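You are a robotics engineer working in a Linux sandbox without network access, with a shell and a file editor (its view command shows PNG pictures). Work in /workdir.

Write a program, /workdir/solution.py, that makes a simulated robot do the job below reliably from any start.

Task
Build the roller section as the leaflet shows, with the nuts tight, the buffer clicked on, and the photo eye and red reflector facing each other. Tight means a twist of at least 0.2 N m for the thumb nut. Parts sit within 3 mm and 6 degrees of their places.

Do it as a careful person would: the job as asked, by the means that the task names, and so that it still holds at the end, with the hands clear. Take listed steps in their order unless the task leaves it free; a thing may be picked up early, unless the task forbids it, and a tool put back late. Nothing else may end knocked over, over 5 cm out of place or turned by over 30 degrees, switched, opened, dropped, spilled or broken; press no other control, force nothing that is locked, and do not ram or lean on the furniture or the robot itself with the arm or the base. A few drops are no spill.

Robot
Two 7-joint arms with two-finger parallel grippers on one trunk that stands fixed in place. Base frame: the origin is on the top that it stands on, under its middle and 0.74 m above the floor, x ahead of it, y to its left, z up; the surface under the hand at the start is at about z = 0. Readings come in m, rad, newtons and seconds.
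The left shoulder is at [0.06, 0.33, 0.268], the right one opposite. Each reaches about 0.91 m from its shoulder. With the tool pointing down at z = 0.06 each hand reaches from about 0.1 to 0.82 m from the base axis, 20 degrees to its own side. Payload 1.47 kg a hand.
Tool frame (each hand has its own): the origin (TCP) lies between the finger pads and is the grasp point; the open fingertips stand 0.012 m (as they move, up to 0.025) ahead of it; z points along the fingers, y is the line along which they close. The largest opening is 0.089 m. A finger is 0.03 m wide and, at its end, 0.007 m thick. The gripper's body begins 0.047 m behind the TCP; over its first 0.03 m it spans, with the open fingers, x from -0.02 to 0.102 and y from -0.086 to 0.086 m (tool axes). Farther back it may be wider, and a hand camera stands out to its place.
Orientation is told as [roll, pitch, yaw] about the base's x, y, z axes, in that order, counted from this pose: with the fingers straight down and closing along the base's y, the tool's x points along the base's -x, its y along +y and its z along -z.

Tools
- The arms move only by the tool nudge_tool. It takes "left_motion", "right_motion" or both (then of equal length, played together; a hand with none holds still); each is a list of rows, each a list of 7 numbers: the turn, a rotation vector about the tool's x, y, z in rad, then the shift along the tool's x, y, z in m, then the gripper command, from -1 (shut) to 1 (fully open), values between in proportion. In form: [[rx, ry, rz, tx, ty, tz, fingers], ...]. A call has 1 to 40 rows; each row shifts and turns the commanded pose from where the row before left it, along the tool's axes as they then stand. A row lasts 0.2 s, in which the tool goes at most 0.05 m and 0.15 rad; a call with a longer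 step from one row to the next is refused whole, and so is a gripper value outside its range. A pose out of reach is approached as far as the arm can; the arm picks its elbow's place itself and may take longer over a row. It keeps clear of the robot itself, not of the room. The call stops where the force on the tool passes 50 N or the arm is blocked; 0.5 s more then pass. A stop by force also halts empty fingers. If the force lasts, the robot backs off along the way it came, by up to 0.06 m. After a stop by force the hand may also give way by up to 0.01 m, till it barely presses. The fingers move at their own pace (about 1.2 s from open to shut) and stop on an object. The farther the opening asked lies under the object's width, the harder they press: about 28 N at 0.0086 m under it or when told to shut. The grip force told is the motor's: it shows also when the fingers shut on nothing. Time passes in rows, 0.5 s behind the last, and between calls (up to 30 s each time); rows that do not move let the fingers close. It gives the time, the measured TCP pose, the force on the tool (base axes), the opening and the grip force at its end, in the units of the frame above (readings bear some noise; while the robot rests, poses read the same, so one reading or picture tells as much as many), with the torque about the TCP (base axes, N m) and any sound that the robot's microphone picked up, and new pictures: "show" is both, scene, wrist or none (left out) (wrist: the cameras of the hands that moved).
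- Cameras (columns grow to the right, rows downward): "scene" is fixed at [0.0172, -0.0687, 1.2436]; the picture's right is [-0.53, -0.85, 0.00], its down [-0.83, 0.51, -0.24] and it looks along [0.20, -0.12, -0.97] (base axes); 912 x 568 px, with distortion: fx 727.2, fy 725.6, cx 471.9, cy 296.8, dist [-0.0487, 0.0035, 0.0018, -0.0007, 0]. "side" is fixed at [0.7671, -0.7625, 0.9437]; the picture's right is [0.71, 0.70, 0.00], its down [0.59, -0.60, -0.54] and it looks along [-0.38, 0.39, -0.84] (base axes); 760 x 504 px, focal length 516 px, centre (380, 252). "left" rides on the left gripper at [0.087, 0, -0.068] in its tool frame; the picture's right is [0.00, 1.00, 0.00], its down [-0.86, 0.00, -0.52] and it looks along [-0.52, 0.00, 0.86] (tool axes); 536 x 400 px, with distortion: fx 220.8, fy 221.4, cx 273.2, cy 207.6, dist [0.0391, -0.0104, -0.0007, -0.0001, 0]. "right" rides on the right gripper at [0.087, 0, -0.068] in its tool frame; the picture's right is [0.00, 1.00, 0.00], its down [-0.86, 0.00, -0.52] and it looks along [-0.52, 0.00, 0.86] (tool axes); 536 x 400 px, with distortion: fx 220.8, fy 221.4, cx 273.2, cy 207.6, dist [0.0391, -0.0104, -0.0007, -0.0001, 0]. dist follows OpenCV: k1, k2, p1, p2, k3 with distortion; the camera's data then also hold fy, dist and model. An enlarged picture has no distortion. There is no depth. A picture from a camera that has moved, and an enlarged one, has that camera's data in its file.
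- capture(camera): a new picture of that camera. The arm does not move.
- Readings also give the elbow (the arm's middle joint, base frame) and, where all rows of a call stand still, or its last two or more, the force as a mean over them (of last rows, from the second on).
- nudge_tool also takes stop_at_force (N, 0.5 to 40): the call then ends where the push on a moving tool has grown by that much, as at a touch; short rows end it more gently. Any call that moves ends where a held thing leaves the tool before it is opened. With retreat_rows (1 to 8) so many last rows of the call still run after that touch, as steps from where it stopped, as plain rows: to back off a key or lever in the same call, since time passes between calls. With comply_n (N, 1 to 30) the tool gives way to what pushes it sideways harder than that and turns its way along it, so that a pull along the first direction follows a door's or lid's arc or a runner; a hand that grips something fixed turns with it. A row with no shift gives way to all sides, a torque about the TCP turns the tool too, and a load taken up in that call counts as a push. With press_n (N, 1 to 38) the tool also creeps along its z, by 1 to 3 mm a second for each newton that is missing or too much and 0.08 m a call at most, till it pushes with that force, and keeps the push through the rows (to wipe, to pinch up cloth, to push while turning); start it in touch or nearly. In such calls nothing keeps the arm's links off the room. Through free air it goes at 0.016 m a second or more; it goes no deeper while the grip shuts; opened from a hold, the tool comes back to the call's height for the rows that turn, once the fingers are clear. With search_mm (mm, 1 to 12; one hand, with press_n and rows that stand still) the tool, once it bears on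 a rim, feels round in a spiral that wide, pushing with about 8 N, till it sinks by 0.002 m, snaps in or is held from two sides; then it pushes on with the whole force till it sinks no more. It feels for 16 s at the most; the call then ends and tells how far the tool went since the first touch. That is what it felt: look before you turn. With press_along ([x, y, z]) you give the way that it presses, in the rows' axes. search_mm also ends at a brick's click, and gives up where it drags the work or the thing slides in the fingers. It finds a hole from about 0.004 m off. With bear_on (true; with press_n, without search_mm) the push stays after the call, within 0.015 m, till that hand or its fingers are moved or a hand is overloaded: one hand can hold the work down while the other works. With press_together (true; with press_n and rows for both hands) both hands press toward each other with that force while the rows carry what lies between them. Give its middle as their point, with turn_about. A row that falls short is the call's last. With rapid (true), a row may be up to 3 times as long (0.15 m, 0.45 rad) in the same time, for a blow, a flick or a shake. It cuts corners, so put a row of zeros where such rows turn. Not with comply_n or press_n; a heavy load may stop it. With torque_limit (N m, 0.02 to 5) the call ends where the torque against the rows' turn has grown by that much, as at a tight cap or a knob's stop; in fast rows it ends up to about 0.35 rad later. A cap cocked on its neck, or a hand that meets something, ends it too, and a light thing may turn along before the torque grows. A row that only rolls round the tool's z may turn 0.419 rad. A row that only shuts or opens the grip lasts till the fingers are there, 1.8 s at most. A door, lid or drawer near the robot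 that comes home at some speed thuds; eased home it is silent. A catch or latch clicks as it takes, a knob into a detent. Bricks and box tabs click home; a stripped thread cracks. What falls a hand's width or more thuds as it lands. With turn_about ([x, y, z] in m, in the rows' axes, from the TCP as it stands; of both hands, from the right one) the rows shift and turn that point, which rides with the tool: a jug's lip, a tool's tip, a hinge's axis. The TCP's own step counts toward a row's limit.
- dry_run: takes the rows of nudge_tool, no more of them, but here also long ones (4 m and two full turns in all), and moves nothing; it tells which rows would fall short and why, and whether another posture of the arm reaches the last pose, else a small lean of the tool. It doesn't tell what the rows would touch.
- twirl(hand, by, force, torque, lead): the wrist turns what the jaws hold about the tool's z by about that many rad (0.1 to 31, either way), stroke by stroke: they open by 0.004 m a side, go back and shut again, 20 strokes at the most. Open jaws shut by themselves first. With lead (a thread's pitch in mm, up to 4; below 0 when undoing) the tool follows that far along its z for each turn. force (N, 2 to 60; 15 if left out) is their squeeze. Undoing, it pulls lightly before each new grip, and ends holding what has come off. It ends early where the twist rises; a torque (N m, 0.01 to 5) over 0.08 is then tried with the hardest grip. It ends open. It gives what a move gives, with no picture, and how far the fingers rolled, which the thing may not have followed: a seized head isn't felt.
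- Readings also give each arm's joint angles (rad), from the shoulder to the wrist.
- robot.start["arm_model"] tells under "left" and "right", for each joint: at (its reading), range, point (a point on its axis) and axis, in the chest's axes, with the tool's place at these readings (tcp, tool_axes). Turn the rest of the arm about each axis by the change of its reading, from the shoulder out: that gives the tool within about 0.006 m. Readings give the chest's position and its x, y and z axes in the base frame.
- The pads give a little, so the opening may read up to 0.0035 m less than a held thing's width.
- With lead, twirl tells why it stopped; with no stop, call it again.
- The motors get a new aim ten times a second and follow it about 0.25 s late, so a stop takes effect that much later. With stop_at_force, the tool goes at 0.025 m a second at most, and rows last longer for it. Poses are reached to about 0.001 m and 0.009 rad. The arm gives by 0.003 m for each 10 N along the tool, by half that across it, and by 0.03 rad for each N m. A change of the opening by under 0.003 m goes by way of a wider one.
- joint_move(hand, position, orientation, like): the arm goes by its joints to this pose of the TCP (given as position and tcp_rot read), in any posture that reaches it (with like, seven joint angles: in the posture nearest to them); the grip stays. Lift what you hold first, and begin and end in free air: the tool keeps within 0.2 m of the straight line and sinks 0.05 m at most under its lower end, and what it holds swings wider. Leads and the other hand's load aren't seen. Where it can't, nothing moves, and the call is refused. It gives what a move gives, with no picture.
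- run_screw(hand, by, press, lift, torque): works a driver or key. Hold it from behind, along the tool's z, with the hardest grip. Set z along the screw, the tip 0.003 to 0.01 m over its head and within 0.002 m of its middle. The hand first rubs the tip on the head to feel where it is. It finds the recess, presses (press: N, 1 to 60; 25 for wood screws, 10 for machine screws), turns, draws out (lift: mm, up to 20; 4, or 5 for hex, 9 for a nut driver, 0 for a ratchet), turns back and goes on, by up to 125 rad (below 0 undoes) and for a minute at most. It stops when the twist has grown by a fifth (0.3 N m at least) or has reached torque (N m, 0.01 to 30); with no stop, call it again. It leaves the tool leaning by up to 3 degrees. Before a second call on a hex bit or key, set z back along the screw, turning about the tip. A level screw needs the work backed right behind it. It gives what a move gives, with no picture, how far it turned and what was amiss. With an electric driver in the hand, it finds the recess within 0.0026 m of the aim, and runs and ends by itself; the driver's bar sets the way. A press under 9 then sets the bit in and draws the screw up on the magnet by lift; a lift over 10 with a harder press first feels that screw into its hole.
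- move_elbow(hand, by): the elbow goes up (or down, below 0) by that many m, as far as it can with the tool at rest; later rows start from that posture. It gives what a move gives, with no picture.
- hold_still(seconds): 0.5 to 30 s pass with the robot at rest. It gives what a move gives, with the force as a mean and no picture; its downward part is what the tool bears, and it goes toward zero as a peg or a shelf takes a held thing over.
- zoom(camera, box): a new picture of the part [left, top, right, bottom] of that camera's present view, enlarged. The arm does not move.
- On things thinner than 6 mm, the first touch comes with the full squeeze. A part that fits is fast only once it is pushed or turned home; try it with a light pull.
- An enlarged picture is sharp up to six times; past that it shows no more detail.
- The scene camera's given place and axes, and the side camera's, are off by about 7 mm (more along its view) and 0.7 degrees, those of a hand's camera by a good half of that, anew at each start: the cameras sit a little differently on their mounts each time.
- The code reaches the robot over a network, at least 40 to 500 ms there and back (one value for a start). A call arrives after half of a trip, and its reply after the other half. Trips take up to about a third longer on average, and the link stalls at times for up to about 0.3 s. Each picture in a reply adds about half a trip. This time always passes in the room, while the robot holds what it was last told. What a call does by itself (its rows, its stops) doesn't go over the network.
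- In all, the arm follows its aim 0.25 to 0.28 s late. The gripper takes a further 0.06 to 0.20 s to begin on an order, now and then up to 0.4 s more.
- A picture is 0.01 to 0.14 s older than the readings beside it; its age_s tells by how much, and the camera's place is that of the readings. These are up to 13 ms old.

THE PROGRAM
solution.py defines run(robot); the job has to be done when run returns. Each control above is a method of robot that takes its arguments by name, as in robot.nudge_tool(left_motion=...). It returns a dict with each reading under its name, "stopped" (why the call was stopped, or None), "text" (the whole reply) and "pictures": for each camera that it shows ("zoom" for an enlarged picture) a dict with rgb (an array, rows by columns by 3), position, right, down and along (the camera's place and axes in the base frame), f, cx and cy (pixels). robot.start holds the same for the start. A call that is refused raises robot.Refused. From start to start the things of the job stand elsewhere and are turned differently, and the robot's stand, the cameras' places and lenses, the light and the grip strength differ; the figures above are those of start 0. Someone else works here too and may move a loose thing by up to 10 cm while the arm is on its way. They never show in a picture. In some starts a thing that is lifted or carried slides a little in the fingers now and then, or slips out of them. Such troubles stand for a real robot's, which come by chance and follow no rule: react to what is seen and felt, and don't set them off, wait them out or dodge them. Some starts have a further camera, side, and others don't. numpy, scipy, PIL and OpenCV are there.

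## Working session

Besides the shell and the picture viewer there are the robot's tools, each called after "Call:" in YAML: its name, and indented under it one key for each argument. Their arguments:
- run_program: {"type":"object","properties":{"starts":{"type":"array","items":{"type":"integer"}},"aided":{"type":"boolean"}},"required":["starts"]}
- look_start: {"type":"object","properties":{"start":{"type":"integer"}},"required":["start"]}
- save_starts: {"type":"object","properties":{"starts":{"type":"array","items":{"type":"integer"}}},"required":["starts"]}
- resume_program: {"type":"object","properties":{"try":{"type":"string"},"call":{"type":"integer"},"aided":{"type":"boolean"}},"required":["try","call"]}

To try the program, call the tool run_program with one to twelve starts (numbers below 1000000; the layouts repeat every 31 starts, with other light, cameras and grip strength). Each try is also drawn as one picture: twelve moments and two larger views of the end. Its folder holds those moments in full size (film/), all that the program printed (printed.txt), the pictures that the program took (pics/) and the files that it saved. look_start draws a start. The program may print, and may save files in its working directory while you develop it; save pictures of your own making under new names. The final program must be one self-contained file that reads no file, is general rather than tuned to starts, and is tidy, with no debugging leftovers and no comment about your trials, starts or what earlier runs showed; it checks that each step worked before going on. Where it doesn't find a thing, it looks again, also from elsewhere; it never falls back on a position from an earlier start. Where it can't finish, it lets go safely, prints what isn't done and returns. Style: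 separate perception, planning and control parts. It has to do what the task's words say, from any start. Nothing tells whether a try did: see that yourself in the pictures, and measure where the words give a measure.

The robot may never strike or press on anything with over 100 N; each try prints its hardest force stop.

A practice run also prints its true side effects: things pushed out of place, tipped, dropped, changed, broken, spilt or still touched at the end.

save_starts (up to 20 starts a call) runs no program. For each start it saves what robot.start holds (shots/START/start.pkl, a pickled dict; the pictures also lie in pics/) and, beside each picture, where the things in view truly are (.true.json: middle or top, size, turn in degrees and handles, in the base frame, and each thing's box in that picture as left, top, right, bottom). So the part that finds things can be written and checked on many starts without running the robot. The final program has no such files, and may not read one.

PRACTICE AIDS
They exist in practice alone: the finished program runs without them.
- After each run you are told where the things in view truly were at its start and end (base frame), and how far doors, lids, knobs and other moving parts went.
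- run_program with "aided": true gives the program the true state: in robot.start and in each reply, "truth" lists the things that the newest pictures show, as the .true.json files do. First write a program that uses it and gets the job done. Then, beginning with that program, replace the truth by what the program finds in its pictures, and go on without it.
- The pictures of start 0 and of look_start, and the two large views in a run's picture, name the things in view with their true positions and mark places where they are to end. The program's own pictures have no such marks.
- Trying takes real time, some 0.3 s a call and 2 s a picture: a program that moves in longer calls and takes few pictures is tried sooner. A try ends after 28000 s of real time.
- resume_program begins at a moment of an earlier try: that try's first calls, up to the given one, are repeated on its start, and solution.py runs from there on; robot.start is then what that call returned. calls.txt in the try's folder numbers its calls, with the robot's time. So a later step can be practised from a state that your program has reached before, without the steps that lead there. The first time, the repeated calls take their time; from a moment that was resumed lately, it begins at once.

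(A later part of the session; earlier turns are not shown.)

```bash
cd /workdir && cat src/30_camera.py src/32_find.py
```

```text
# ======================================================================================================================
# Perception: pictures, and how well a shape in a pose explains them
# ======================================================================================================================

BEIGE = np.array([1.03, 1.0, 0.81])
LIKELY, SURE = 0.35, 0.55


def band(values, low, high, soft):
    return np.clip(np.minimum(values - low, high - values) / soft + 0.5, 0.0, 1.0)


TINTS = {
    "plain": lambda hue, sat, val: band(sat, -1, 0.155, 0.04),
    "steel": lambda hue, sat, val: np.maximum(band(sat, -1, 0.17, 0.04), band(val, 0, 0.55, 0.2) * band(sat, -1, 0.45, 0.1)),
    "shiny": lambda hue, sat, val: band(sat, -1, 0.19, 0.04) * band(val, 0.5, 9, 0.2),
    "grey": lambda hue, sat, val: band(sat, -1, 0.175, 0.04) * band(val, 0.22, 0.9, 0.12),
    "white": lambda hue, sat, val: band(sat, -1, 0.16, 0.04) * band(val, 0.6, 9, 0.2),
    "black": lambda hue, sat, val: band(val, -1, 0.55, 0.12) * band(sat, -1, 0.5, 0.1),
    "red": lambda hue, sat, val: band((hue + 60) % 360, 40, 75, 5) * band(sat, 0.4, 2, 0.15),
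    "orange": lambda hue, sat, val: band(hue, 15, 35, 5) * band(sat, 0.48, 2, 0.12),
    "wood": lambda hue, sat, val: band(hue, 24, 43, 5) * band(sat, 0.3, 0.6, 0.06),
    "gold": lambda hue, sat, val: band(hue, 36, 72, 5) * band(sat + 0.25 * np.clip(val - 1, 0, 1), 0.48, 2, 0.1),
    "yellow": lambda hue, sat, val: band(hue, 46, 68, 5) * band(sat, 0.42, 2, 0.1),
    "blue": lambda hue, sat, val: band(hue, 190, 245, 15) * band(sat, 0.22, 2, 0.1),
    "table": lambda hue, sat, val: band(hue, 42, 60, 5) * band(sat, 0.165, 0.29, 0.03),
}


@dataclass(eq=False)
class Camera:
    """A hand's camera: where it sits on the tool, how its picture is shifted, and how it renders the table's colour."""
    mount: np.ndarray = field(default_factory=CAMERA_MOUNT.copy)
    skew: np.ndarray = field(default_factory=lambda: np.zeros(2))
    table_colour: np.ndarray = field(default_factory=BEIGE.copy)


@dataclass(eq=False)
class Thing:
    kind: Kind
    pose: np.ndarray
    score: float = 1.0


class View:
    """An enlarged picture from a hand's camera, with the tool's pose and opening at that moment."""

    def __init__(self, picture, camera, tool, opening):
        self.rgb, self.camera, self.tool = picture["rgb"], camera, tool
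        self.focal, self.centre = picture["f"], np.array([picture["cx"], picture["cy"]]) - 0.5
        self.fingers = finger_shape(2 * round(opening / MM / 2))
        self.size = np.array(self.rgb.shape[1::-1])
        self._tints, self._grain = {}, (None, None)

    @property
    def pose(self):
        return self.tool @ self.camera.mount

    @property
    def eye(self):
        return self.pose[:3, 3]

    def project(self, points):
        local = moved(inverse(self.pose), points)
        return (local[..., :2] / np.maximum(local[..., 2:], 1e-3) + self.camera.skew) * self.focal + self.centre

    def frames(self, pixels, border=3):
        return ((pixels > border) & (pixels < self.size - 1 - border)).all(axis=-1)

    def pixel_size(self, point):
        return max(moved(inverse(self.pose), point)[2], 0.05) / self.focal

    def sees(self, points, blockers=()):
        """Which points are in the picture and not behind the fingers, the robot's stand or the given things."""
        seen = self.frames(self.project(points))
        for shape, pose in [(self.fingers, self.tool), (STAND, np.eye(4))] + [(t.kind.shape, t.pose) for t in blockers]:
            if seen.any():
                back = inverse(pose)
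                seen[seen] = ~shape.hides(moved(back, points[seen]), moved(back, self.eye), 0.0)
        return seen

    @cached_property
    def light(self):
        return cv2.GaussianBlur(((np.arange(256, dtype=np.float32) / 255) ** 2.2)[self.rgb], (0, 0), 0.6)

    @cached_property
    def directions(self):
        picture = cv2.GaussianBlur(np.log(self.rgb + np.float32(25)), (0, 0), 0.8)
        dx, dy = (cv2.Sobel(picture, cv2.CV_32F, *order, scale=1 / 8) for order in ((1, 0), (0, 1)))
        doubled = np.dstack([(dx * dx - dy * dy).mean(axis=2), 2 * (dx * dy).mean(axis=2)])
        return doubled / (np.linalg.norm(doubled, axis=2, keepdims=True) + 0.02 ** 2)

    def grain(self, blur):
        """The edges as a field of doubled directions, so that a blurred copy still tells an edge's direction."""
        if self._grain[0] != blur:
            self._grain = blur, cv2.GaussianBlur(self.directions, (0, 0), max(0.8, 0.6 * blur))
        return self._grain[1]

    @cached_property
    def colours(self):
        """Hue in degrees, saturation, and brightness against the table's, with the camera's cast taken out."""
        balanced = cv2.GaussianBlur(self.rgb.astype(np.float32), (0, 0), 1.0) + 1
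        balanced *= (BEIGE / self.camera.table_colour).astype(np.float32)
        hue, saturation, value = cv2.split(cv2.cvtColor(balanced, cv2.COLOR_RGB2HSV))
        table = value[(np.abs(hue - 50) < 20) & (np.abs(saturation - 0.21) < 0.05)]
        return hue, saturation, value / np.clip(np.percentile(table, 65) if table.size > 5000 else 150, 90, 230)

    def tint(self, name):
        """How much each pixel looks like this colour, from 0 to 1."""
        if name not in self._tints:
            self._tints[name] = TINTS[name](*self.colours).astype(np.float32)
        return self._tints[name]


def sample(image, pixels, border=cv2.BORDER_REPLICATE):
    pixels = np.asarray(pixels, np.float32)
    return cv2.remap(image, pixels.reshape(len(pixels), -1, 2), None, cv2.INTER_LINEAR, borderMode=border).reshape(
        pixels.shape[:-1] + image.shape[2:])


def balance(camera, views):
    """Takes the most common pale yellowish colour in front of the robot as the table's."""
    spots = np.array(list(itertools.product(np.arange(0.1, 0.55, 0.01), np.arange(-0.45, 0.45, 0.01), [0.0])))
    colours = np.vstack([sample(cv2.blur(view.rgb, (5, 5)), pixels[view.frames(pixels)]) for view in views
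                         for pixels in [view.project(spots)] if view.frames(pixels).any()]) + 1.0
    ratios = np.log(colours / colours[:, 1:2])
    ratios = ratios[(colours[:, 1] > 70) & (np.abs(ratios - np.log(BEIGE)).max(axis=1) < 0.25)]
    mode = np.array([np.median(ratios[:, 0]), 0.0, np.percentile(ratios[:, 2], 30)])
    for width in (0.06, 0.04, 0.03, 0.03):
        mode = np.average(ratios, axis=0, weights=np.exp(-0.5 * ((ratios - mode) ** 2).sum(axis=1) / width ** 2) + 1e-12)
    camera.table_colour = np.exp(mode)


class Outline:
    """The edge points of a shape that one view should show, and where the picture has edges near them."""

    def __init__(self, view, shape, pose, blockers, most):
        self.view = view
        eye = moved(inverse(pose), view.eye)
        sight = eye - shape.edge_points
        first, second = (shape.first * sight).sum(axis=1) > 0, (shape.second * sight).sum(axis=1) > 0
        chosen = np.flatnonzero((first ^ second) | (first & second & shape.sharp))
        chosen = chosen[::max(1, len(chosen) // most)]
        chosen = chosen[~shape.hides(shape.edge_points[chosen], eye, -0.2 * MM)]
        weights = np.where((first ^ second)[chosen], 1.0, 0.5) * shape.edge_weights[chosen]
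        seen = view.sees(moved(pose, shape.edge_points[chosen]), blockers)
        self.share = weights[seen].sum() / max(weights.sum(), 1.0)
        self.points, self.tangents = shape.edge_points[chosen[seen]], shape.tangents[chosen[seen]]
        self.weights = weights[seen]

    def project(self, pose):
        pixels = self.view.project(moved(pose, self.points))
        along = unit(self.view.project(moved(pose, self.points + 0.5 * MM * self.tangents)) - pixels)
        return pixels, along[:, ::-1] * (-1, 1)

    def match(self, pose, reach):
        """Looks across each edge, within this distance, for the nearest clear step in the picture."""
        pixels, self.normals = self.project(pose)
        self.pixel = self.view.pixel_size(moved(pose, self.points.mean(axis=0)))
        self.reach = float(np.clip(reach / self.pixel, 2.0, 16.0))
        offsets = np.arange(-np.ceil(self.reach) - 1.5, np.ceil(self.reach) + 1.6, 0.5)
        line = pixels[:, None] + offsets[:, None] * self.normals[:, None]
        sideways = (self.normals[:, ::-1] * (1, -1))[:, None]
        profile = sum(sample(self.view.light, line + side * sideways) for side in (-1.2, 0, 1.2)) / 3
        step = np.sqrt(((profile[:, 4:] - profile[:, :-4]) ** 2).mean(axis=2))
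        contrast = step / ((profile[:, 4:] + profile[:, :-4]).mean(axis=2) / 2 + 0.02)
        offsets = offsets[2:-2]
        peaks = (step[:, 1:-1] >= step[:, :-2]) & (step[:, 1:-1] > step[:, 2:])
        clear = peaks * (contrast ** 2 / (contrast ** 2 + 0.12 ** 2))[:, 1:-1]
        best = (clear * np.exp(-(offsets[1:-1] / self.reach) ** 2)).argmax(axis=1)
        rows = np.arange(len(pixels))
        before, at, after = (step[rows, best + k] for k in range(3))
        found = offsets[best + 1] + np.clip(0.25 * (before - after) / np.minimum(before - 2 * at + after, -1e-9), -0.5, 0.5)
        self.targets, self.clear = (pixels * self.normals).sum(axis=1) + found, clear[rows, best]

    def equations(self, pose):
        """The misses in pixels, their weights, and their slopes along shifts of the points in the camera's frame."""
        local = moved(inverse(self.view.pose) @ pose, self.points)
        misses = (self.view.project(moved(pose, self.points)) * self.normals).sum(axis=1) - self.targets
        depth = np.maximum(local[:, 2:], 1e-3)
        slopes = np.column_stack([self.normals, -(self.normals * local[:, :2] / depth).sum(axis=1)]) * self.view.focal / depth
        noise = max(0.5, 0.3 * MM / self.pixel, self.reach / 4)
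        weights = self.weights * self.clear / (noise ** 2 + misses ** 2) / max(1.0, len(misses) / 40) ** 0.5
        return misses, weights, slopes, local

    def pose_slopes(self, pose, slopes, axes):
        """The slopes along the thing's shifts and turns about these axes through its origin."""
        slopes = slopes @ self.view.pose[:3, :3].T @ axes
        return np.column_stack([slopes, np.cross(self.points @ pose[:3, :3].T @ axes, slopes)])

    def support(self, pose):
        """The share of the outline that lies on edges of the picture."""
        self.match(pose, 1.2 * MM)
        misses = self.equations(pose)[0]
        near = np.exp(-0.5 * (misses / max(0.9, 0.6 * MM / self.pixel)) ** 2)
        return float(np.average(self.clear * near, weights=self.weights))


def outlines(shape, pose, views, blockers, most=3, points=260):
    """The outlines in those views that show the most of the shape."""
    corners = moved(pose, shape.face_points[::max(1, len(shape.face_points) // 40)])
    framed = sorted(views, key=lambda view: -view.frames(view.project(corners)).mean())
    found = [Outline(view, shape, pose, blockers, points) for view in framed[:most] if view.frames(view.project(corners)).any()]
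    return [outline for outline in found if len(outline.points) >= 10 and outline.share > 0.08]


def nudged(pose, values, axes):
    return pose_of(pose[:3, 3] + axes @ values[:3], turn(*axes @ values[3:])[:3, :3] @ pose[:3, :3])


def resting(distance=10 * MM, angle=0.3):
    """How freely a thing that stands on something level may differ from a guess: three shifts and three turns."""
    return np.array([distance, distance, 1e-6, 1e-6, 1e-6, angle])


def fit(shape, guess, views, blockers=(), freedom=resting(), axes=np.eye(3), reaches=(4, 2.5, 1.5, 1)):
    """The pose near the guess in which the shape's edges best meet the pictures', and its outlines there."""
    values, pose, lines = np.zeros(6), guess, []
    for index, reach in enumerate(reaches):
        if index % 2 == 0:
            lines = outlines(shape, pose, views, blockers)
        for line in lines:
            line.match(pose, reach * MM)
        for _ in range(2):
            matrix, vector = np.eye(6), -values / freedom
            for line in lines:
                misses, weights, slopes, _ = line.equations(pose)
                slopes = line.pose_slopes(pose, slopes, axes) * freedom
                matrix, vector = matrix + slopes.T @ (slopes * weights[:, None]), vector - slopes.T @ (weights * misses)
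            values = values + np.linalg.solve(matrix, vector) * freedom
            pose = nudged(guess, values, axes)
    return pose, lines


def snap(shape, guess, views, blockers, distance, angle, keep=1, axes=np.eye(3)):
    """The poses in which edges best run along the outline, from a grid of shifts along the first two of the axes
    and turns about the third."""
    step = max(1.2 * MM, distance / 7)
    steps = np.arange(-np.ceil(distance / step), np.ceil(distance / step) + 1) * step
    shifts = np.array(list(itertools.product(steps, steps))) @ axes[:, :2].T
    arm = np.linalg.norm(shape.corners @ guess[:3, :3].T @ axes[:, :2], axis=1).max()
    angles = np.linspace(-angle, angle, 2 * int(np.ceil(angle * arm / (2 * step))) + 1)
    best, lines, drawn_at = [], [], np.inf
    for yaw in angles:
        pose = nudged(guess, np.array([0, 0, 0, 0, 0, yaw]), axes)
        if abs(yaw - drawn_at) > 0.3:
            lines, drawn_at = outlines(shape, pose, views, blockers, 2, 90), yaw
        total = np.zeros(len(shifts))
        for line in lines:
            across, down = line.project(pose)[1].T
            grain = sample(line.view.grain(round(step / line.view.pixel_size(pose[:3, 3]))),
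                           line.view.project(moved(pose, line.points) + shifts[:, None]), cv2.BORDER_CONSTANT)
            total += (grain[..., 0] * (across ** 2 - down ** 2) + grain[..., 1] * 2 * across * down) @ line.weights
        best.append((total.max() / max(sum(line.weights.sum() for line in lines), 1.0), shift(*shifts[total.argmax()]) @ pose))
    values = [-np.inf] + [value for value, _ in best] + [-np.inf]
    peaks = [entry for k, entry in enumerate(best) if values[k] < entry[0] >= values[k + 2]]
    return [pose for _, pose in sorted(peaks, key=lambda entry: -entry[0])[:keep]]


def colour_support(shape, pose, views, blockers):
    """How well the faces that the views show have their colours."""
    found = {}
    for view in views:
        eye = moved(inverse(pose), view.eye)
        chosen = np.flatnonzero(((unit(eye - shape.face_points) * shape.face_normals).sum(axis=1) > 0.5) & (shape.face_tints != ""))
        chosen = chosen[::max(1, len(chosen) // 200)]
        chosen = chosen[~shape.hides(shape.face_points[chosen], eye, -0.2 * MM)]
        chosen = chosen[view.sees(moved(pose, shape.face_points[chosen]), blockers)]
        for tint in set(shape.face_tints[chosen]):
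            points = moved(pose, shape.face_points[chosen[shape.face_tints[chosen] == tint]])
            found.setdefault(tint, []).extend(sample(view.tint(tint), view.project(points)))
    if not found:
        return 0.0
    return float(np.average([np.mean(values) for values in found.values()], weights=[len(v) ** 0.5 for v in found.values()]))
< truncated lines 275-281 >
...p.array([line.support(pose) for line in lines])
    shares = np.array([line.share for line in lines])
    edges = np.average(supports, weights=shares * supports ** 2 + 1e-9)
    colours = colour_support(kind.shape, pose, [line.view for line in lines], blockers)
    return Thing(kind, pose, float(edges * min(1.0, colours / 0.75) * min(1.0, shares.sum() / kind.enough)))


def surest(things):
    return max(things, key=lambda thing: thing.score)


def refined(kind, guess, views, blockers, distance=6 * MM, angle=0.06, keep=1):
    """The best of the resting poses round a guess."""
    return surest(judged(kind, *fit(kind.shape, pose, views, blockers, reaches=(2.5, 1.5, 1)), blockers)
                  for pose in snap(kind.shape, guess, views, blockers, distance, angle, keep))


class Map:
    """A grid on a level plane, onto which pictures are thrown."""

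    def __init__(self, low, high, cell=3 * MM):
        self.low, self.high, self.cell = np.array(low), np.array(high), cell
        self.size = tuple(int(n) for n in (self.high - self.low) / cell)

    def around(self, point, distance):
        """The part of the map near a point."""
        point = np.clip(point[:2], self.low, self.high)
        return Map(np.maximum(self.low, point - distance), np.minimum(self.high, point + distance), self.cell)

    def evidence(self, views, masks, tint, height):
        """From -1 where the views don't show the colour to 1 where they do; 0 where they show nothing."""
        total, weight = np.zeros(self.size[::-1], np.float32), np.full(self.size[::-1], 0.05, np.float32)
        plane = np.array([[self.cell, 0, self.low[0]], [0, self.cell, self.low[1]], [0, 0, height], [0, 0, 1]])
        for view, mask in zip(views, masks):
            lens = np.column_stack([np.eye(3)[:, :2] * view.focal, [*(view.centre + view.camera.skew * view.focal), 1]])
            warp = dict(M=lens @ inverse(view.pose)[:3] @ plane, dsize=self.size, flags=cv2.INTER_LINEAR | cv2.WARP_INVERSE_MAP)
            total += cv2.warpPerspective((2 * view.tint(tint) - 1) * mask, **warp)
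            weight += cv2.warpPerspective(mask, **warp)
        return total / weight

    def free_space(self, points):
        """How far each cell is from the nearest of the points, as seen from above."""
        cells = np.round((points[:, :2] - self.low) / self.cell).astype(int)
        cells = cells[((cells >= 0) & (cells < self.size)).all(axis=1)]
        empty = np.ones(self.size[::-1], np.uint8)
        empty[cells[:, 1], cells[:, 0]] = 0
        empty = cv2.morphologyEx(empty, cv2.MORPH_OPEN, np.ones((11, 11), np.uint8))
        return cv2.distanceTransform(empty, cv2.DIST_L2, 5) * np.float32(self.cell)

    def stencil(self, polygons, yaw):
        """Positive over the turned polygons and negative just round them."""
        half = int(max(np.linalg.norm(polygon, axis=1).max() for polygon in polygons) / self.cell) + 5
        inside = np.zeros((2 * half + 1, 2 * half + 1), np.uint8)
        for polygon in polygons:
            corners = (polygon @ turn(z=yaw)[:2, :2].T / self.cell + half) * 16
            cv2.fillConvexPoly(inside, cv2.convexHull(corners.astype(np.int32)), 1, shift=4)
        around = cv2.dilate(inside, np.ones((7, 7), np.uint8)) - cv2.dilate(inside, np.ones((3, 3), np.uint8))
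        return (inside / inside.sum() - around / around.sum()).astype(np.float32) / 2

    def matches(self, evidence, polygons, period):
        """Yields places and turns at which the polygons fit the evidence, the best first."""
        arm = max(np.linalg.norm(polygon, axis=1).max() for polygon in polygons)
        yaws = np.linspace(0, period, int(np.ceil(period * arm / (3 * self.cell))), endpoint=False)
        best, best_yaw = np.zeros_like(evidence), np.zeros_like(evidence)
        for yaw in yaws:
            response = cv2.filter2D(evidence, -1, self.stencil(polygons, yaw), borderType=cv2.BORDER_CONSTANT)
            best_yaw[response > best] = yaw
            best = np.maximum(best, response)
        while best.max() > 0.18:
            row, column = np.unravel_index(best.argmax(), best.shape)
            cv2.circle(best, (int(column), int(row)), int(max(4, min(0.25 * arm, 0.02) / self.cell)), 0.0, -1)
            yield flat_pose(*(self.low + self.cell * np.array([column, row])), best_yaw[row, column])


WITHIN_REACH = Map((-0.1, -0.95), (0.85, 0.95))


def unexplained(view, things):
    """1 where a picture shows neither the robot nor one of these things."""
    mask = np.ones(view.size[::-1], np.float32)
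    for shape, pose in [(view.fingers, view.tool), (STAND, np.eye(4))] + [(t.kind.shape, t.pose) for t in things]:
        for solid in shape.solids:
            corners = moved(pose, solid.points)
            if (moved(inverse(view.pose), corners)[:, 2] > 0.01).any():
                cv2.fillConvexPoly(mask, cv2.convexHull(np.clip(view.project(corners), -2e4, 2e4).astype(np.int32)), 0.0)
    return mask


def laid(kind, attitude, level=0.0):
    """The pose of a part that rests in this attitude on a level above the origin."""
    return shift(z=level - moved(attitude, kind.shape.corners)[:, 2].min()) @ attitude


def standing(kind, pose):
    """The same pose of a part, told right side up where it is the same upside down."""
    return pose @ FLIP if kind.flips and pose[2, 2] < -0.9 else pose


def ground_levels(kind, position, known):
    """The levels on which a part might rest at this position."""
    levels = [0.0, RACK_LEVEL] if kind in ROLLERS and not any(thing.kind is RACK for thing in known) else [0.0]
    for thing in known:
        local, shape = moved(inverse(thing.pose), position)[:2], thing.kind.shape
        if (local > shape.low[:2]).all() and (local < shape.high[:2]).all():
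            if thing.kind is PLATE:
                levels = [PLATE_TOP * MM]
            elif thing.kind is RACK and kind in ROLLERS:
                levels = [RACK_LEVEL]
    return levels


def grounded(kind, seed, attitude, views, known, distance, angle, keep=1):
    """The best pose near a spot of the map for a part that rests there in this attitude."""
    thing = surest(refined(kind, seed @ laid(kind, attitude, level), views, known, distance, angle, keep)
                   for level in ground_levels(kind, seed[:3, 3], known))
    return best_of_lookalikes(thing, views, known) if thing.score > 0.15 else thing


def best_of_lookalikes(thing, views, blockers):
    """A slotted thing looks much the same one slot further on, and a cube of a part when turned, so these are tried too."""
    kind, middle = thing.kind, moved(thing.pose, thing.kind.shape.middle)
    if kind in (RAIL, RACK):
        poses = [thing.pose @ shift(way * SLOT_PITCH) for way in (1, -1)]
    elif kind in (EYE, REFLECTOR):
        poses = [shift(*middle) @ spin @ shift(*-middle) @ thing.pose for spin in spins(4)[1:]]
    else:
        return thing
    best = surest([thing] + [refined(kind, pose, views, blockers, 4 * MM, 0.0) for pose in poses])
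    return best_of_lookalikes(best, views, blockers) if best is not thing and kind in (RAIL, RACK) else best


def spot_under(pose):
    return flat_pose(*pose[:2, 3], yaw_of(pose))


def find_parts(kind, views, known, count, area, attitudes=(np.eye(4),)):
    """Up to this many parts of a kind that are not among the known things, the surest first."""
    masks = [unexplained(view, [thing for thing in known if thing.kind is not RACK]) for view in views]
    rivals = [thing for thing in known if thing.kind not in (RACK, PLATE)] if kind is not RACK else []
    found = []
    for attitude in attitudes:
        tint, solids = ("shiny", HIGHLIGHT) if kind is STEEL_ROLLER else (kind.tint, kind.shape.solids)
        tinted = [moved(laid(kind, attitude), solid.points) for solid in solids if solid.tint == tint]
        low, high = np.percentile(np.vstack(tinted)[:, 2], [0, 100])
        evidence = np.minimum(*(area.evidence(views, masks, tint, low + share * (high - low)) for share in (0.4, 0.8)))
        period = 2 * np.pi / (kind.spin if attitude[2, 2] > 0.9 else 1)
        turning = (min(0.25, 0.018 / kind.shape.radius), 1) if kind.shape.radius > 0.035 else (0.0, 1) if period < 1 else (period / 2, 3)
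        seeds = list(itertools.islice(area.matches(evidence, [points[:, :2] for points in tinted], period), 3 * count + 3))
        sure = []
        while seeds and len(sure) < count:
            seed = seeds.pop(0)
            if any(overlap(Thing(kind, seed @ laid(kind, attitude)), thing) for thing in sure):
                continue
            thing = grounded(kind, seed, attitude, views, known + sure, 10 * MM, *turning)
            if thing.score > LIKELY and not any(overlap(thing, rival) for rival in rivals + sure):
                if kind in ROLLERS and not any(overlap(thing, earlier) for earlier in found):
                    seeds += [spot_under(thing.pose) @ shift(y=way * SLOT_PITCH) for way in (1, -1)]
                found.append(thing)
                sure += [thing] if thing.score > SURE else []
    chosen = []
    for thing in sorted(found, key=lambda thing: -thing.score):
        if not any(overlap(thing, better) for better in chosen):
            chosen.append(thing)
    return chosen[:count]


def overlap(first, second):
    """Whether two things would take up the same room."""
    if np.linalg.norm(first.pose[:3, 3] - second.pose[:3, 3]) > 2 * (first.kind.shape.radius + second.kind.shape.radius):
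        return False
    shape = first.kind.shape
    inner = moved(inverse(second.pose) @ first.pose, shape.face_points - 2.5 * MM * shape.face_normals)
    return bool((second.kind.shape.distance(inner) < 0).mean() > 0.04)


def find_plate(views):
    """The plate, found by its grey face and then, either way round, by its outline in the views that show it best."""
    area = Map(WITHIN_REACH.low, WITHIN_REACH.high, 6 * MM)
    evidence = area.evidence(views, [unexplained(view, []) for view in views], "plain", PLATE_TOP * MM)
    best = Thing(PLATE, np.eye(4), 0.0)
    for seed in itertools.islice(area.matches(evidence, [PLATE.shape.solids[0].points[:, :2]], np.pi), 8):
        for guess in (seed, seed @ turn(z=np.pi)):
            for line in outlines(PLATE.shape, guess, views, [], 2):
                if line.share > 0.3:
                    best = surest([best, refined(PLATE, guess, [line.view], [], 25 * MM, 0.1)])
        if best.score > SURE:
            break
    return best if best.score > LIKELY else None


def find_table(views):
    """The table top: it ends at the first long straight edge on either side of the robot."""
    limits = []
    for side in (-1, 1):
        ys = side * np.arange(0.40, WITHIN_REACH.high[1], 0.004)
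        points = np.array([[(x, y, 0.0) for x in np.arange(-0.05, 0.75, 0.01)] for y in ys])
        total, count = np.zeros(points.shape[:2]), np.zeros(points.shape[:2])
        for view in views:
            pixels = view.project(points)
            along, grain = unit(view.project(points + (MM, 0, 0)) - pixels), sample(view.grain(3), pixels)
            agreement = grain[..., 0] * (along[..., 1] ** 2 - along[..., 0] ** 2) - 2 * grain[..., 1] * along.prod(axis=-1)
            total, count = total + view.frames(pixels) * agreement, count + view.frames(pixels)
        support = (total / np.maximum(count, 1)).sum(axis=1) / np.maximum((count > 0).sum(axis=1), 40)
        edges = ys[support > max(0.42, 0.7 * support.max())]
        limits.append(edges[0] if len(edges) else ys[-1])
    return Map((WITHIN_REACH.low[0], limits[0]), (WITHIN_REACH.high[0], limits[1]))


def find_leaflet(views, plate, table):
    """The leaflet, found by the patch of the table that its foot covers. It faces the robot."""
    area = Map((0.25, table.low[1]), (1.0, table.high[1]), 6 * MM)
    covered = -area.evidence(views, [unexplained(view, [plate]) for view in views], "table", 0.0)
    foot = LEAFLET.shape.solids[1].points[:, :2]
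    for seed in area.matches(covered, [foot - foot.mean(axis=0)], np.pi):
        guess = flat_pose(*seed[:2, 3], wrapped(yaw_of(seed), np.pi)) @ shift(*-foot.mean(axis=0))
        if abs(yaw_of(guess)) < 0.8 and not overlap(plate, Thing(LEAFLET, guess)):
            return surest([Thing(LEAFLET, guess, LIKELY), refined(LEAFLET, guess, views, [plate], 14 * MM, 0.05)])
    return None


def calibrate(things, views, loose=False):
    """Adjusts the cameras' mounts and the resting things' poses together, so that all views agree.

    With loose, the mounts may be far off, and each view first finds the things for itself."""
    cameras = list(dict.fromkeys(view.camera for view in views))
    first_thing = 8 * len(cameras)
    freedom = np.concatenate([[5 * MM] * 3 + [0.008] * 3 + [0.006] * 2] * len(cameras) + [resting(20 * MM)] * len(things))
    values = np.zeros(len(freedom))
    for camera, own in zip(cameras, values[:first_thing].reshape(-1, 8)):
        error = inverse(CAMERA_MOUNT) @ camera.mount
        own[:] = [*error[:3, 3], *rotation_vector(error), *camera.skew]
    for round_index, reach in enumerate((3, 2.5, 1.5, 1)):
        lines = []
        for index, thing in enumerate(things):
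            shape, others = thing.kind.shape, [t for t in things if t is not thing]
            for line in outlines(shape, thing.pose, views, others, len(views)):
                pose = thing.pose
                if loose and round_index == 0:
                    pose = snap(shape, pose, [line.view], others, 20 * MM, 0.04)[0]
                    pose = fit(shape, pose, [line.view], others, np.array([0.01, 0.01, 0.006, 0.01, 0.01, 0.02]))[0]
                    if line.share < 0.25 or line.support(pose) < 0.5:
                        continue
                line.match(pose, reach * MM)
                lines.append((index, line))
        for _ in range(6 if round_index == 0 else 2):
            matrix, vector = np.eye(len(values)), -values / freedom
            for index, line in lines:
                misses, weights, slopes, local = line.equations(things[index].pose)
                columns = np.r_[8 * cameras.index(line.view.camera) + np.arange(8), first_thing + 6 * index + np.arange(6)]
                slopes = np.column_stack([-slopes, -np.cross(local, slopes), line.normals * line.view.focal,
                                          line.pose_slopes(things[index].pose, slopes, np.eye(3))]) * freedom[columns]
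                matrix[np.ix_(columns, columns)] += slopes.T @ (slopes * weights[:, None])
                vector[columns] -= slopes.T @ (weights * misses)
            step = np.linalg.solve(matrix, vector) * freedom
            values[:first_thing] += step[:first_thing]
            for camera, own in zip(cameras, values[:first_thing].reshape(-1, 8)):
                camera.mount, camera.skew = CAMERA_MOUNT @ twist(own), own[6:].copy()
            for thing, own in zip(things, step[first_thing:].reshape(-1, 6)):
                thing.pose = nudged(thing.pose, own, np.eye(3))
```

```bash
cd /workdir && sed -n 1,16p src/32_find.py && cat src/34_scene.py src/40_plan.py
```

```text
def snap(shape, guess, views, blockers, distance, angle, keep=1, axes=np.eye(3)):
    """The poses in which edges best run along the outline, from a grid of shifts along the first two of the axes
    and turns about the third."""
    step = max(1.2 * MM, distance / 7)
    steps = np.arange(-np.ceil(distance / step), np.ceil(distance / step) + 1) * step
    shifts = np.array(list(itertools.product(steps, steps))) @ axes[:, :2].T
    arm = np.linalg.norm(shape.corners @ guess[:3, :3].T @ axes[:, :2], axis=1).max()
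    angles = np.linspace(-angle, angle, 2 * int(np.ceil(angle * arm / (2 * step))) + 1)
    best, lines, drawn_at = [], [], np.inf
    for yaw in angles:
        pose = nudged(guess, np.array([0, 0, 0, 0, 0, yaw]), axes)
        if abs(yaw - drawn_at) > 0.3:
            lines, drawn_at = outlines(shape, pose, views, blockers, 2, 90), yaw
        total = np.zeros(len(shifts))
        for line in lines:
            across, down = line.project(pose)[1].T


class Scene:
    """What is known to stand on the table. Parts that are built in are kept by their places on the plate."""

    def __init__(self, plate, views):
        self.plate, self.built, self.loose = plate, [], []
        self.table = find_table(views)
        self.leaflet = find_leaflet(views, plate, self.table)

    @property
    def assembly(self):
        return [self.plate] + [Thing(step.kind, self.plate.pose @ step.place) for step in self.built]

    @property
    def things(self):
        return self.assembly + ([self.leaflet] if self.leaflet else []) + self.loose

    def without(self, thing):
        return [each for each in self.things if each is not thing]

    def lacking(self, kind):
        return kind.count - sum(thing.kind is kind for thing in self.things)

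    def add_parts(self, views, kinds, area=None, fallen=False):
        """Looks in these views for the parts of these kinds that are not yet known."""
        for kind in kinds:
            if self.lacking(kind) > 0:
                attitudes = (np.eye(4), *(kind.fallen if fallen else ()))
                self.loose += find_parts(kind, views, self.things, self.lacking(kind), area or self.table, attitudes)

    def take_stock(self, views):
        """Finds all loose things. The rollers hide the rack, and the rack tells how high they lie, so they come twice."""
        self.add_parts(views, (RAIL, BAR, *ROLLERS, RACK))
        rollers = [thing for thing in self.loose if thing.kind in ROLLERS]
        for roller in rollers:
            again = grounded(roller.kind, spot_under(roller.pose), np.eye(4), views, self.without(roller), 8 * MM, 0.03)
            roller.pose, roller.score = again.pose, again.score
        self.loose = [thing for thing in self.loose if thing not in rollers or thing.score > SURE]
        self.add_parts(views, PARTS)

    def refresh(self, view, also=()):
        """Brings the loose things in this view up to date, and returns those that have gone from their places."""
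        gone = []
        for thing in list(self.loose):
            others = self.without(thing) + list(also)
            lines = outlines(thing.kind.shape, thing.pose, [view], others)
            if not lines or lines[0].share < 0.6:
                continue
            now = judged(thing.kind, *fit(thing.kind.shape, thing.pose, [view], others, resting(4 * MM, 0.1)), others)
            if now.score < SURE:
                now = surest([now, refined(thing.kind, thing.pose, [view], others, 12 * MM, 0.15)])
            if thing.kind in (EYE, REFLECTOR):
                now = best_of_lookalikes(now, [view], others)
            if now.score > 0.42:
                thing.pose, thing.score = now.pose, now.score
            elif now.score < 0.25 and thing.kind is not RACK:
                self.loose.remove(thing)
                gone.append(thing)
        return gone

    def refresh_plate(self, view, also=()):
        """Follows small shifts of the plate. Tells whether it was recognised."""
        others = self.without(self.plate) + list(also)
        before = self.plate.pose
        now = judged(PLATE, *fit(PLATE.shape, before, [view], others, resting(2 * MM, 0.01)), others)
        if now.score < SURE:
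            now = surest([now, refined(PLATE, before, [view], others, 20 * MM, 0.1)])
        if now.score > LIKELY:
            self.plate.pose = between(before, now.pose, 0.5 if gap(before, now.pose)[0] < 1.5 * MM else 1.0)
        return now.score > LIKELY


def find_in_hand(kind, guess, view):
    """A gripped part near a guess: it may have slid along the pads and turned between them."""
    axes = view.tool[:3, [2, 0, 1]]
    freedom = np.array([4 * MM, 4 * MM, 1.5 * MM, 0.02, 0.02, 0.1])
    best = judged(kind, *fit(kind.shape, guess, [view], (), freedom, axes, (2.5, 1.5, 1, 1)), ())
    for pose in snap(kind.shape, guess, [view], (), 14 * MM, 0.45, 2, axes):
        slid = judged(kind, *fit(kind.shape, pose, [view], (), freedom, axes, (1.5, 1, 1)), ())
        best = slid if slid.score > 1.1 * best.score else best
    return best


# ======================================================================================================================
# Planning: reach, clearance, routes, and which hand takes which part where
# ======================================================================================================================

TRAVEL_HEIGHT, LONG_PART_HEIGHT, SURVEY_HEIGHT, LOWEST_HOVER = 0.17, 0.25, 0.36, 0.145
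ROW_SHIFT, ROW_TURN = 0.045, 0.14
MOST_ROLL = 2.6
AMPLE = 0.03


def to_polar(hand, tool):
    """The tool's reach, bearing and height about the shoulder, the wrist's roll, and the tool's lean (two numbers)."""
    offset = tool[:2, 3] - SHOULDERS[hand][:2]
    bearing = np.arctan2(offset[1], offset[0])
    local = turn(z=-bearing) @ tool @ FINGERS_DOWN
    lean = unit(np.cross(UP, local[:3, 2])) * np.arccos(np.clip(local[2, 2], -1.0, 1.0))
    return np.array([np.linalg.norm(offset), bearing, tool[2, 3], wrapped(yaw_of(turn(*-lean) @ local) - np.pi), *lean[:2]])


def from_polar(hand, polar):
    reach, bearing, height, roll, *lean = polar
    return flat_pose(*SHOULDERS[hand][:2], bearing, height) @ shift(reach) @ turn(*lean) @ turn(z=roll + np.pi) @ FINGERS_DOWN


def stretch(hand, tool):
    """How far the wrist is from the shoulder."""
    wrist = tool[:3, 3] - WRIST_BEHIND * tool[:3, 2] - SHOULDERS[hand]
    along = wrist @ tool[:3, 2]
    return float(np.hypot(along, np.linalg.norm(wrist - along * tool[:3, 2]) - WRIST_ASIDE))


def in_reach(hand, tool):
    return 0.15 < stretch(hand, tool) < 0.615


def strain(hand, tool):
    """A cost for poses near the limits of the arm, infinite beyond them."""
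    _, bearing, _, roll, *_ = to_polar(hand, tool)
    if not in_reach(hand, tool) or abs(roll) > MOST_ROLL or abs(bearing) > 2.0:
        return np.inf
    length = stretch(hand, tool)
    return 0.1 * abs(roll) + 2 * max(0.0, abs(roll) - 2.1) + 15 * max(0.0, length - 0.55, 0.2 - length)


def hover_over(hand, tool, kind):
    """Where the hand waits and looks before it goes to this pose, or None if it can't get high enough."""
    hover = tool @ shift(z=-0.1)
    for height in np.arange(LONG_PART_HEIGHT if kind in (RAIL, BAR) else TRAVEL_HEIGHT, LOWEST_HOVER, -0.02):
        hover[2, 3] = height
        if in_reach(hand, hover):
            return hover
    return None


class Room:
    """The things in the way, as points."""

    def __init__(self, things, shapes=(STAND,)):
        self.points = np.vstack([shape.skin for shape in shapes] + [moved(thing.pose, thing.kind.shape.skin) for thing in things])

    def clearances(self, pose, boxes):
        """How far each of the boxes (lower and upper corners in this pose's axes) is from things and from the table."""
        middles, halves = boxes.mean(axis=1), (boxes[:, 1] - boxes[:, 0]) / 2
        heights = moved(pose, middles)[:, 2] - halves @ np.abs(pose[2, :3])
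        local = moved(inverse(pose), self.points[self.points[:, 2] > heights.min() - AMPLE])
        local = local[((local > boxes[:, 0].min(axis=0) - AMPLE) & (local < boxes[:, 1].max(axis=0) + AMPLE)).all(axis=1)]
        outside = np.maximum(np.abs(local[:, None] - middles) - halves, 0.0)
        return np.sqrt((outside * outside).sum(axis=2).min(axis=0, initial=AMPLE ** 2)), heights

    def round_hand(self, tool, opening):
        """The clearance of the fingers, and that of the rest of the hand."""
        distances, heights = self.clearances(tool, hand_boxes(round(opening / MM)))
        fingers = distances[:FINGER_BOXES].min() if heights[:FINGER_BOXES].min() > 0.9 * MM else 0.0
        return fingers, min(distances[FINGER_BOXES:].min(), heights[FINGER_BOXES:].min())

    def round_part(self, kind, pose):
        return self.clearances(pose, np.array([[kind.shape.low, kind.shape.high]]))[0][0]


SHOULDER_ROOM = Room([], [SHOULDER_SWEEP])


def route(room, hand, start, end, opening, load=None):
    """Tool poses between two polar ones along which the hand and its load keep clear, or None."""
    def clearance(tool):
        if not in_reach(hand, tool):
            return 0.0
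        spaces = [*room.round_hand(tool, opening)]
        if load:
            spaces += [each.round_part(load.kind, tool @ inverse(load.hold)) for each in (room, SHOULDER_ROOM)]
        return min(spaces)

    wanted = max(3 * MM, min([16 * MM] + [clearance(from_polar(hand, polar)) - 2 * MM for polar in (start, end)]))
    for height, reach, rolls in itertools.product((0.0, 0.23, 0.3, SURVEY_HEIGHT), (None, 0.45, 0.33), range(3)):
        first, last = start.copy(), end.copy()
        for corner in (first, last):
            corner[0], corner[2] = reach or corner[0], max(corner[2], height)
        middle = (first + last) / 2
        middle[3] = (middle[3], start[3], end[3])[rolls]
        poses = polar_path(hand, [start, first, middle, last, end])
        if all(clearance(tool) >= wanted for tool in poses[:-1]):
            return poses
    return None


def polar_path(hand, corners):
    """Tool poses a row apart along straight lines in polar coordinates."""
    poses = []
    for a, b in zip(corners, corners[1:]):
        change = b - a
        rows = max(np.linalg.norm([change[0], change[1] * max(a[0], b[0]), change[2]]) / ROW_SHIFT,
                   np.linalg.norm([change[1] + change[3], *change[4:]]) / ROW_TURN)
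        count = int(np.ceil(rows * 1.02 - 1e-6))
        poses += [from_polar(hand, a + change * (k + 1) / count) for k in range(count)]
    return poses or [from_polar(hand, corners[-1])]


def upright(kind, pose):
    return pose[2, 2] > 0.9 or (kind.flips and pose[2, 2] < -0.9)


def extent(kind, pose, direction):
    """Where a part in this pose begins and ends along a direction."""
    along = moved(pose, kind.shape.corners) @ direction
    return along.min(), along.max()


def closing_directions(kind, pose):
    """The level directions along which the fingers can close on a part, each with a cost."""
    if upright(kind, pose) and kind.spin >= 4:
        return [((pose @ spin)[:3, 1], 0.0) for spin in spins(kind.spin)]
    return [(way * pose[:3, axis], 0.0 if axis == 1 else 1.0) for axis in range(3) for way in (1, -1)
            if abs(pose[2, axis]) < 0.5 and kind.shape.high[axis] - kind.shape.low[axis] < WIDEST - 4 * MM]


def quarter_turns(kind, pose, most=3):
    """How often a part must be picked up and laid on another face before it stands upright."""
    if upright(kind, pose):
        return 0
    if most == 0 or np.ptp(extent(kind, pose, UP)) > 0.1:
        return np.inf
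    return 1 + min((quarter_turns(kind, turn(*direction * np.pi / 2) @ pose, most - 1)
                    for direction, _ in closing_directions(kind, pose)), default=np.inf)


@dataclass(eq=False)
class Grasp:
    """A way to hold a part: hold is the tool's pose in the part's axes, and tip the quarter turn that is to follow."""
    kind: Kind
    hold: np.ndarray
    width: float
    cost: float
    tip: float = 0.0


def grasp_on(kind, pose, closing, lean, offset, tip=0.0):
    """The grasp with the fingers closing along this direction and leaning about it, or None if the pads would miss.

    The fingers are raised where they would touch the ground, now or after the part is tipped."""
    axes = pose_of(rotation=np.column_stack([np.cross(closing, -UP), closing, -UP])) @ turn(y=lean)
    across, forward = axes[:3, 0], axes[:3, 2]
    near, far = extent(kind, pose, closing)
    depth = kind.depth if lean == 0 and upright(kind, pose) else max(kind.depth, 7 * MM)
    tips = pose[:3, 3] + closing * ((near + far) / 2 - pose[:3, 3] @ closing) + depth * forward + offset * across
    for up in (UP, turn(*-tip * closing)[:3, 2]):
        lowest = tips @ up - 0.015 * abs(across @ up)
        tips = tips + up * max(0.0, extent(kind, pose, up)[0] + 2 * MM - lowest)
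    tool = shift(*(tips - tip_reach(far - near) * forward)) @ axes
    skin = moved(inverse(tool) @ pose, kind.shape.skin)
    if (tip_reach(far - near) - skin[np.abs(skin[:, 0]) < 0.012, 2]).max(initial=0.0) < 7 * MM:
        return None
    return Grasp(kind, inverse(pose) @ tool, far - near, 3 * abs(lean) * (tip == 0) + 50 * abs(offset), tip)


def grasps_on(thing, leaning):
    """The grasps from above; with leaning, those from a slant. A fallen part gets those that bring it nearer upright."""
    kind, pose = thing.kind, thing.pose
    turns = quarter_turns(kind, pose)
    for closing, cost in closing_directions(kind, pose):
        closing = unit(closing * (1, 1, 0))
        if turns == 0:
            offsets = kind.offsets if cost == 0 else (0.0,)
            ways = itertools.product(np.radians([-30, -15, 15, 30, 45] if leaning else [0]), offsets, [0.0])
        else:
            ways = [(np.radians(lean) - max(tip, 0.0), 0.0, tip) for tip in (np.pi / 2, -np.pi / 2) for lean in (55, 62)
                    if leaning and quarter_turns(kind, turn(*closing * tip) @ pose) < turns]
        for lean, offset, tip in ways:
            grasp = grasp_on(kind, pose, closing, lean, offset, tip)
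            if grasp:
                grasp.cost += cost
                yield grasp


@dataclass(eq=False)
class Access:
    """How a hand gets to a tool pose: from which hover, and how wide its fingers are there when they are open."""
    hand: str
    tool: np.ndarray
    hover: np.ndarray
    opening: float
    cost: float


@dataclass(eq=False)
class Transfer:
    """One hand takes a thing and brings it to a target pose: its place, or a spot from which it can go on."""
    thing: Thing
    grasp: Grasp
    pick: Access
    put: Access
    target: np.ndarray
    final: bool

    @property
    def cost(self):
        return self.grasp.cost + self.pick.cost + self.put.cost


PICK_GAPS, RELEASE_GAPS = (12 * MM, 8 * MM, 5 * MM, 3.5 * MM), (5 * MM, 2.5 * MM)


def access(room, hand, grasp, pose, gaps, least):
    """The way to a part in this pose with the best of the fingers' gaps, or None where there is no room for it."""
    tool = pose @ grasp.hold
    cost, hover = strain(hand, tool), hover_over(hand, tool, grasp.kind)
    if cost == np.inf or hover is None:
        return None
    openings = [min(WIDEST, grasp.width + 2 * gap_) for gap_ in gaps]
    (fingers, body), opening = max(((room.round_hand(tool, opening), opening) for opening in openings),
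                                   key=lambda entry: min(entry[0][0], entry[0][1] / 3))
    if fingers < least or body < 5 * MM:
        return None
    for above in (shift(z=0.03) @ tool, shift(z=0.06) @ tool, hover):
        spaces = room.round_hand(above, opening)
        if spaces[0] < least or spaces[1] < 5 * MM:
            return None
        body = min(body, spaces[1])
    crowding = 3 * max(0.0, 1 - fingers / (4 * least)) + 3 * max(0.0, 1 - body / (20 * MM))
    crowding += 2 * (SHOULDER_ROOM.round_hand(tool, opening)[1] < 2 * MM)
    return Access(hand, tool, hover, opening, cost + crowding)


class Planner:
    """Lists the transfers that bring a step's part to its place, or nearer to it, the best first."""

    def __init__(self, scene, step, busy_hand):
        self.scene, self.step, self.busy_hand = scene, step, busy_hand
        self.room = Room(scene.things)
        self.parts = [thing for thing in scene.loose if thing.kind is step.kind]
        self.places = [scene.plate.pose @ step.place @ spin for spin in spins(step.kind.spin)]
        self._placings = {}

    def transfers(self):
        yield from self._best_first(self._direct(thing, self.room) for thing in self.parts)
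        for leaning in (False, True):
            picks = [(thing, grasp, pick) for thing in self.parts for grasp in grasps_on(thing, leaning)
                     for pick in self._picks(thing, grasp, self.room)]
            for thing, grasp, pick in sorted(picks, key=lambda entry: entry[1].cost + entry[2].cost):
                yield from itertools.islice(self.set_downs(thing, grasp, pick), 1)

    def _best_first(self, groups):
        return sorted((transfer for group in groups for transfer in group),
                      key=lambda transfer: transfer.cost + 0.3 * (transfer.pick.hand != self.busy_hand))

    @staticmethod
    def _picks(thing, grasp, room):
        return filter(None, (access(room, hand, grasp, thing.pose, PICK_GAPS, 2 * MM) for hand in HANDS))

    def placing(self, hand, grasp, place):
        key = hand, (place @ grasp.hold).round(4).tobytes()
        if key not in self._placings:
            self._placings[key] = access(self.room, hand, grasp, place, RELEASE_GAPS, 0.6 * MM)
        return self._placings[key]

    def _direct(self, thing, room):
        """The transfers that take a part straight to its place, one for each grasp and hand."""
        for grasp in grasps_on(thing, False):
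            for hand in HANDS:
                puts = [(put, place) for place in self.places for put in [self.placing(hand, grasp, place)] if put]
                pick = puts and access(room, hand, grasp, thing.pose, PICK_GAPS, 2 * MM)
                if pick:
                    yield Transfer(thing, grasp, pick, *min(puts, key=lambda entry: entry[0].cost), True)

    def set_downs(self, thing, grasp, pick):
        """The transfers to free spots on the table from which a hand can go on."""
        kind, others = thing.kind, self.scene.without(thing)
        attitude = turn(*pick.tool[:3, 1] * grasp.tip) @ pose_of(rotation=thing.pose[:3, :3])
        for target in itertools.islice(self._spots(others, kind, attitude, pick.hand, grasp), 40):
            there = Thing(kind, standing(kind, target))
            room = Room(others + [there])
            put = access(room, pick.hand, grasp, target, RELEASE_GAPS[:1], 2 * MM)
            if put and (not upright(kind, target) or any(onward.cost < 6 for onward in self._direct(there, room))):
                yield Transfer(thing, grasp, pick, put, target, False)

    def _spots(self, others, kind, attitude, hand, grasp):
        """Poses of a part on the table, those with the most room and the easiest reach first."""
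        area = Map((0.1, max(self.scene.table.low[1] + 0.05, -0.6)), (0.62, min(self.scene.table.high[1] - 0.05, 0.6)), 4 * MM)
        free = area.free_space(Room(others).points)
        hands = [each for each in HANDS if in_reach(each, shift(z=0.1) @ self.places[0] @ FINGERS_DOWN)]
        places = np.array(list(itertools.product(*(np.arange(low, high, 0.02) for low, high in zip(area.low, area.high)))))
        reaches = {each: np.linalg.norm(places - SHOULDERS[each][:2], axis=1) for each in HANDS}
        awkward = {each: 15 * np.maximum(np.abs(reach - 0.43) - 0.13, 0.0) for each, reach in reaches.items()}
        costs = awkward[hand] + np.min([awkward[each] for each in hands or HANDS], axis=0)
        found = []
        for yaw in np.arange(0, 2 * np.pi, np.pi / 8):
            rest = turn(z=yaw - yaw_of(attitude @ grasp.hold)) @ laid(kind, attitude)
            outline = moved(rest, kind.shape.skin[::max(1, len(kind.shape.skin) // 120)])[:, :2]
            spaces = sample(free, (places[:, None] + outline - area.low) / area.cell, cv2.BORDER_CONSTANT).min(axis=1)
            total = np.where(spaces > 0.012, costs + 40 * np.maximum(0.06 - spaces, 0.0), np.inf)
            for index in np.argsort(total)[:8]:
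                target = shift(*places[index]) @ rest
                found.append((total[index] + strain(hand, target @ grasp.hold), target))
        return [target for cost, target in sorted(found, key=lambda entry: entry[0]) if cost < np.inf]
```

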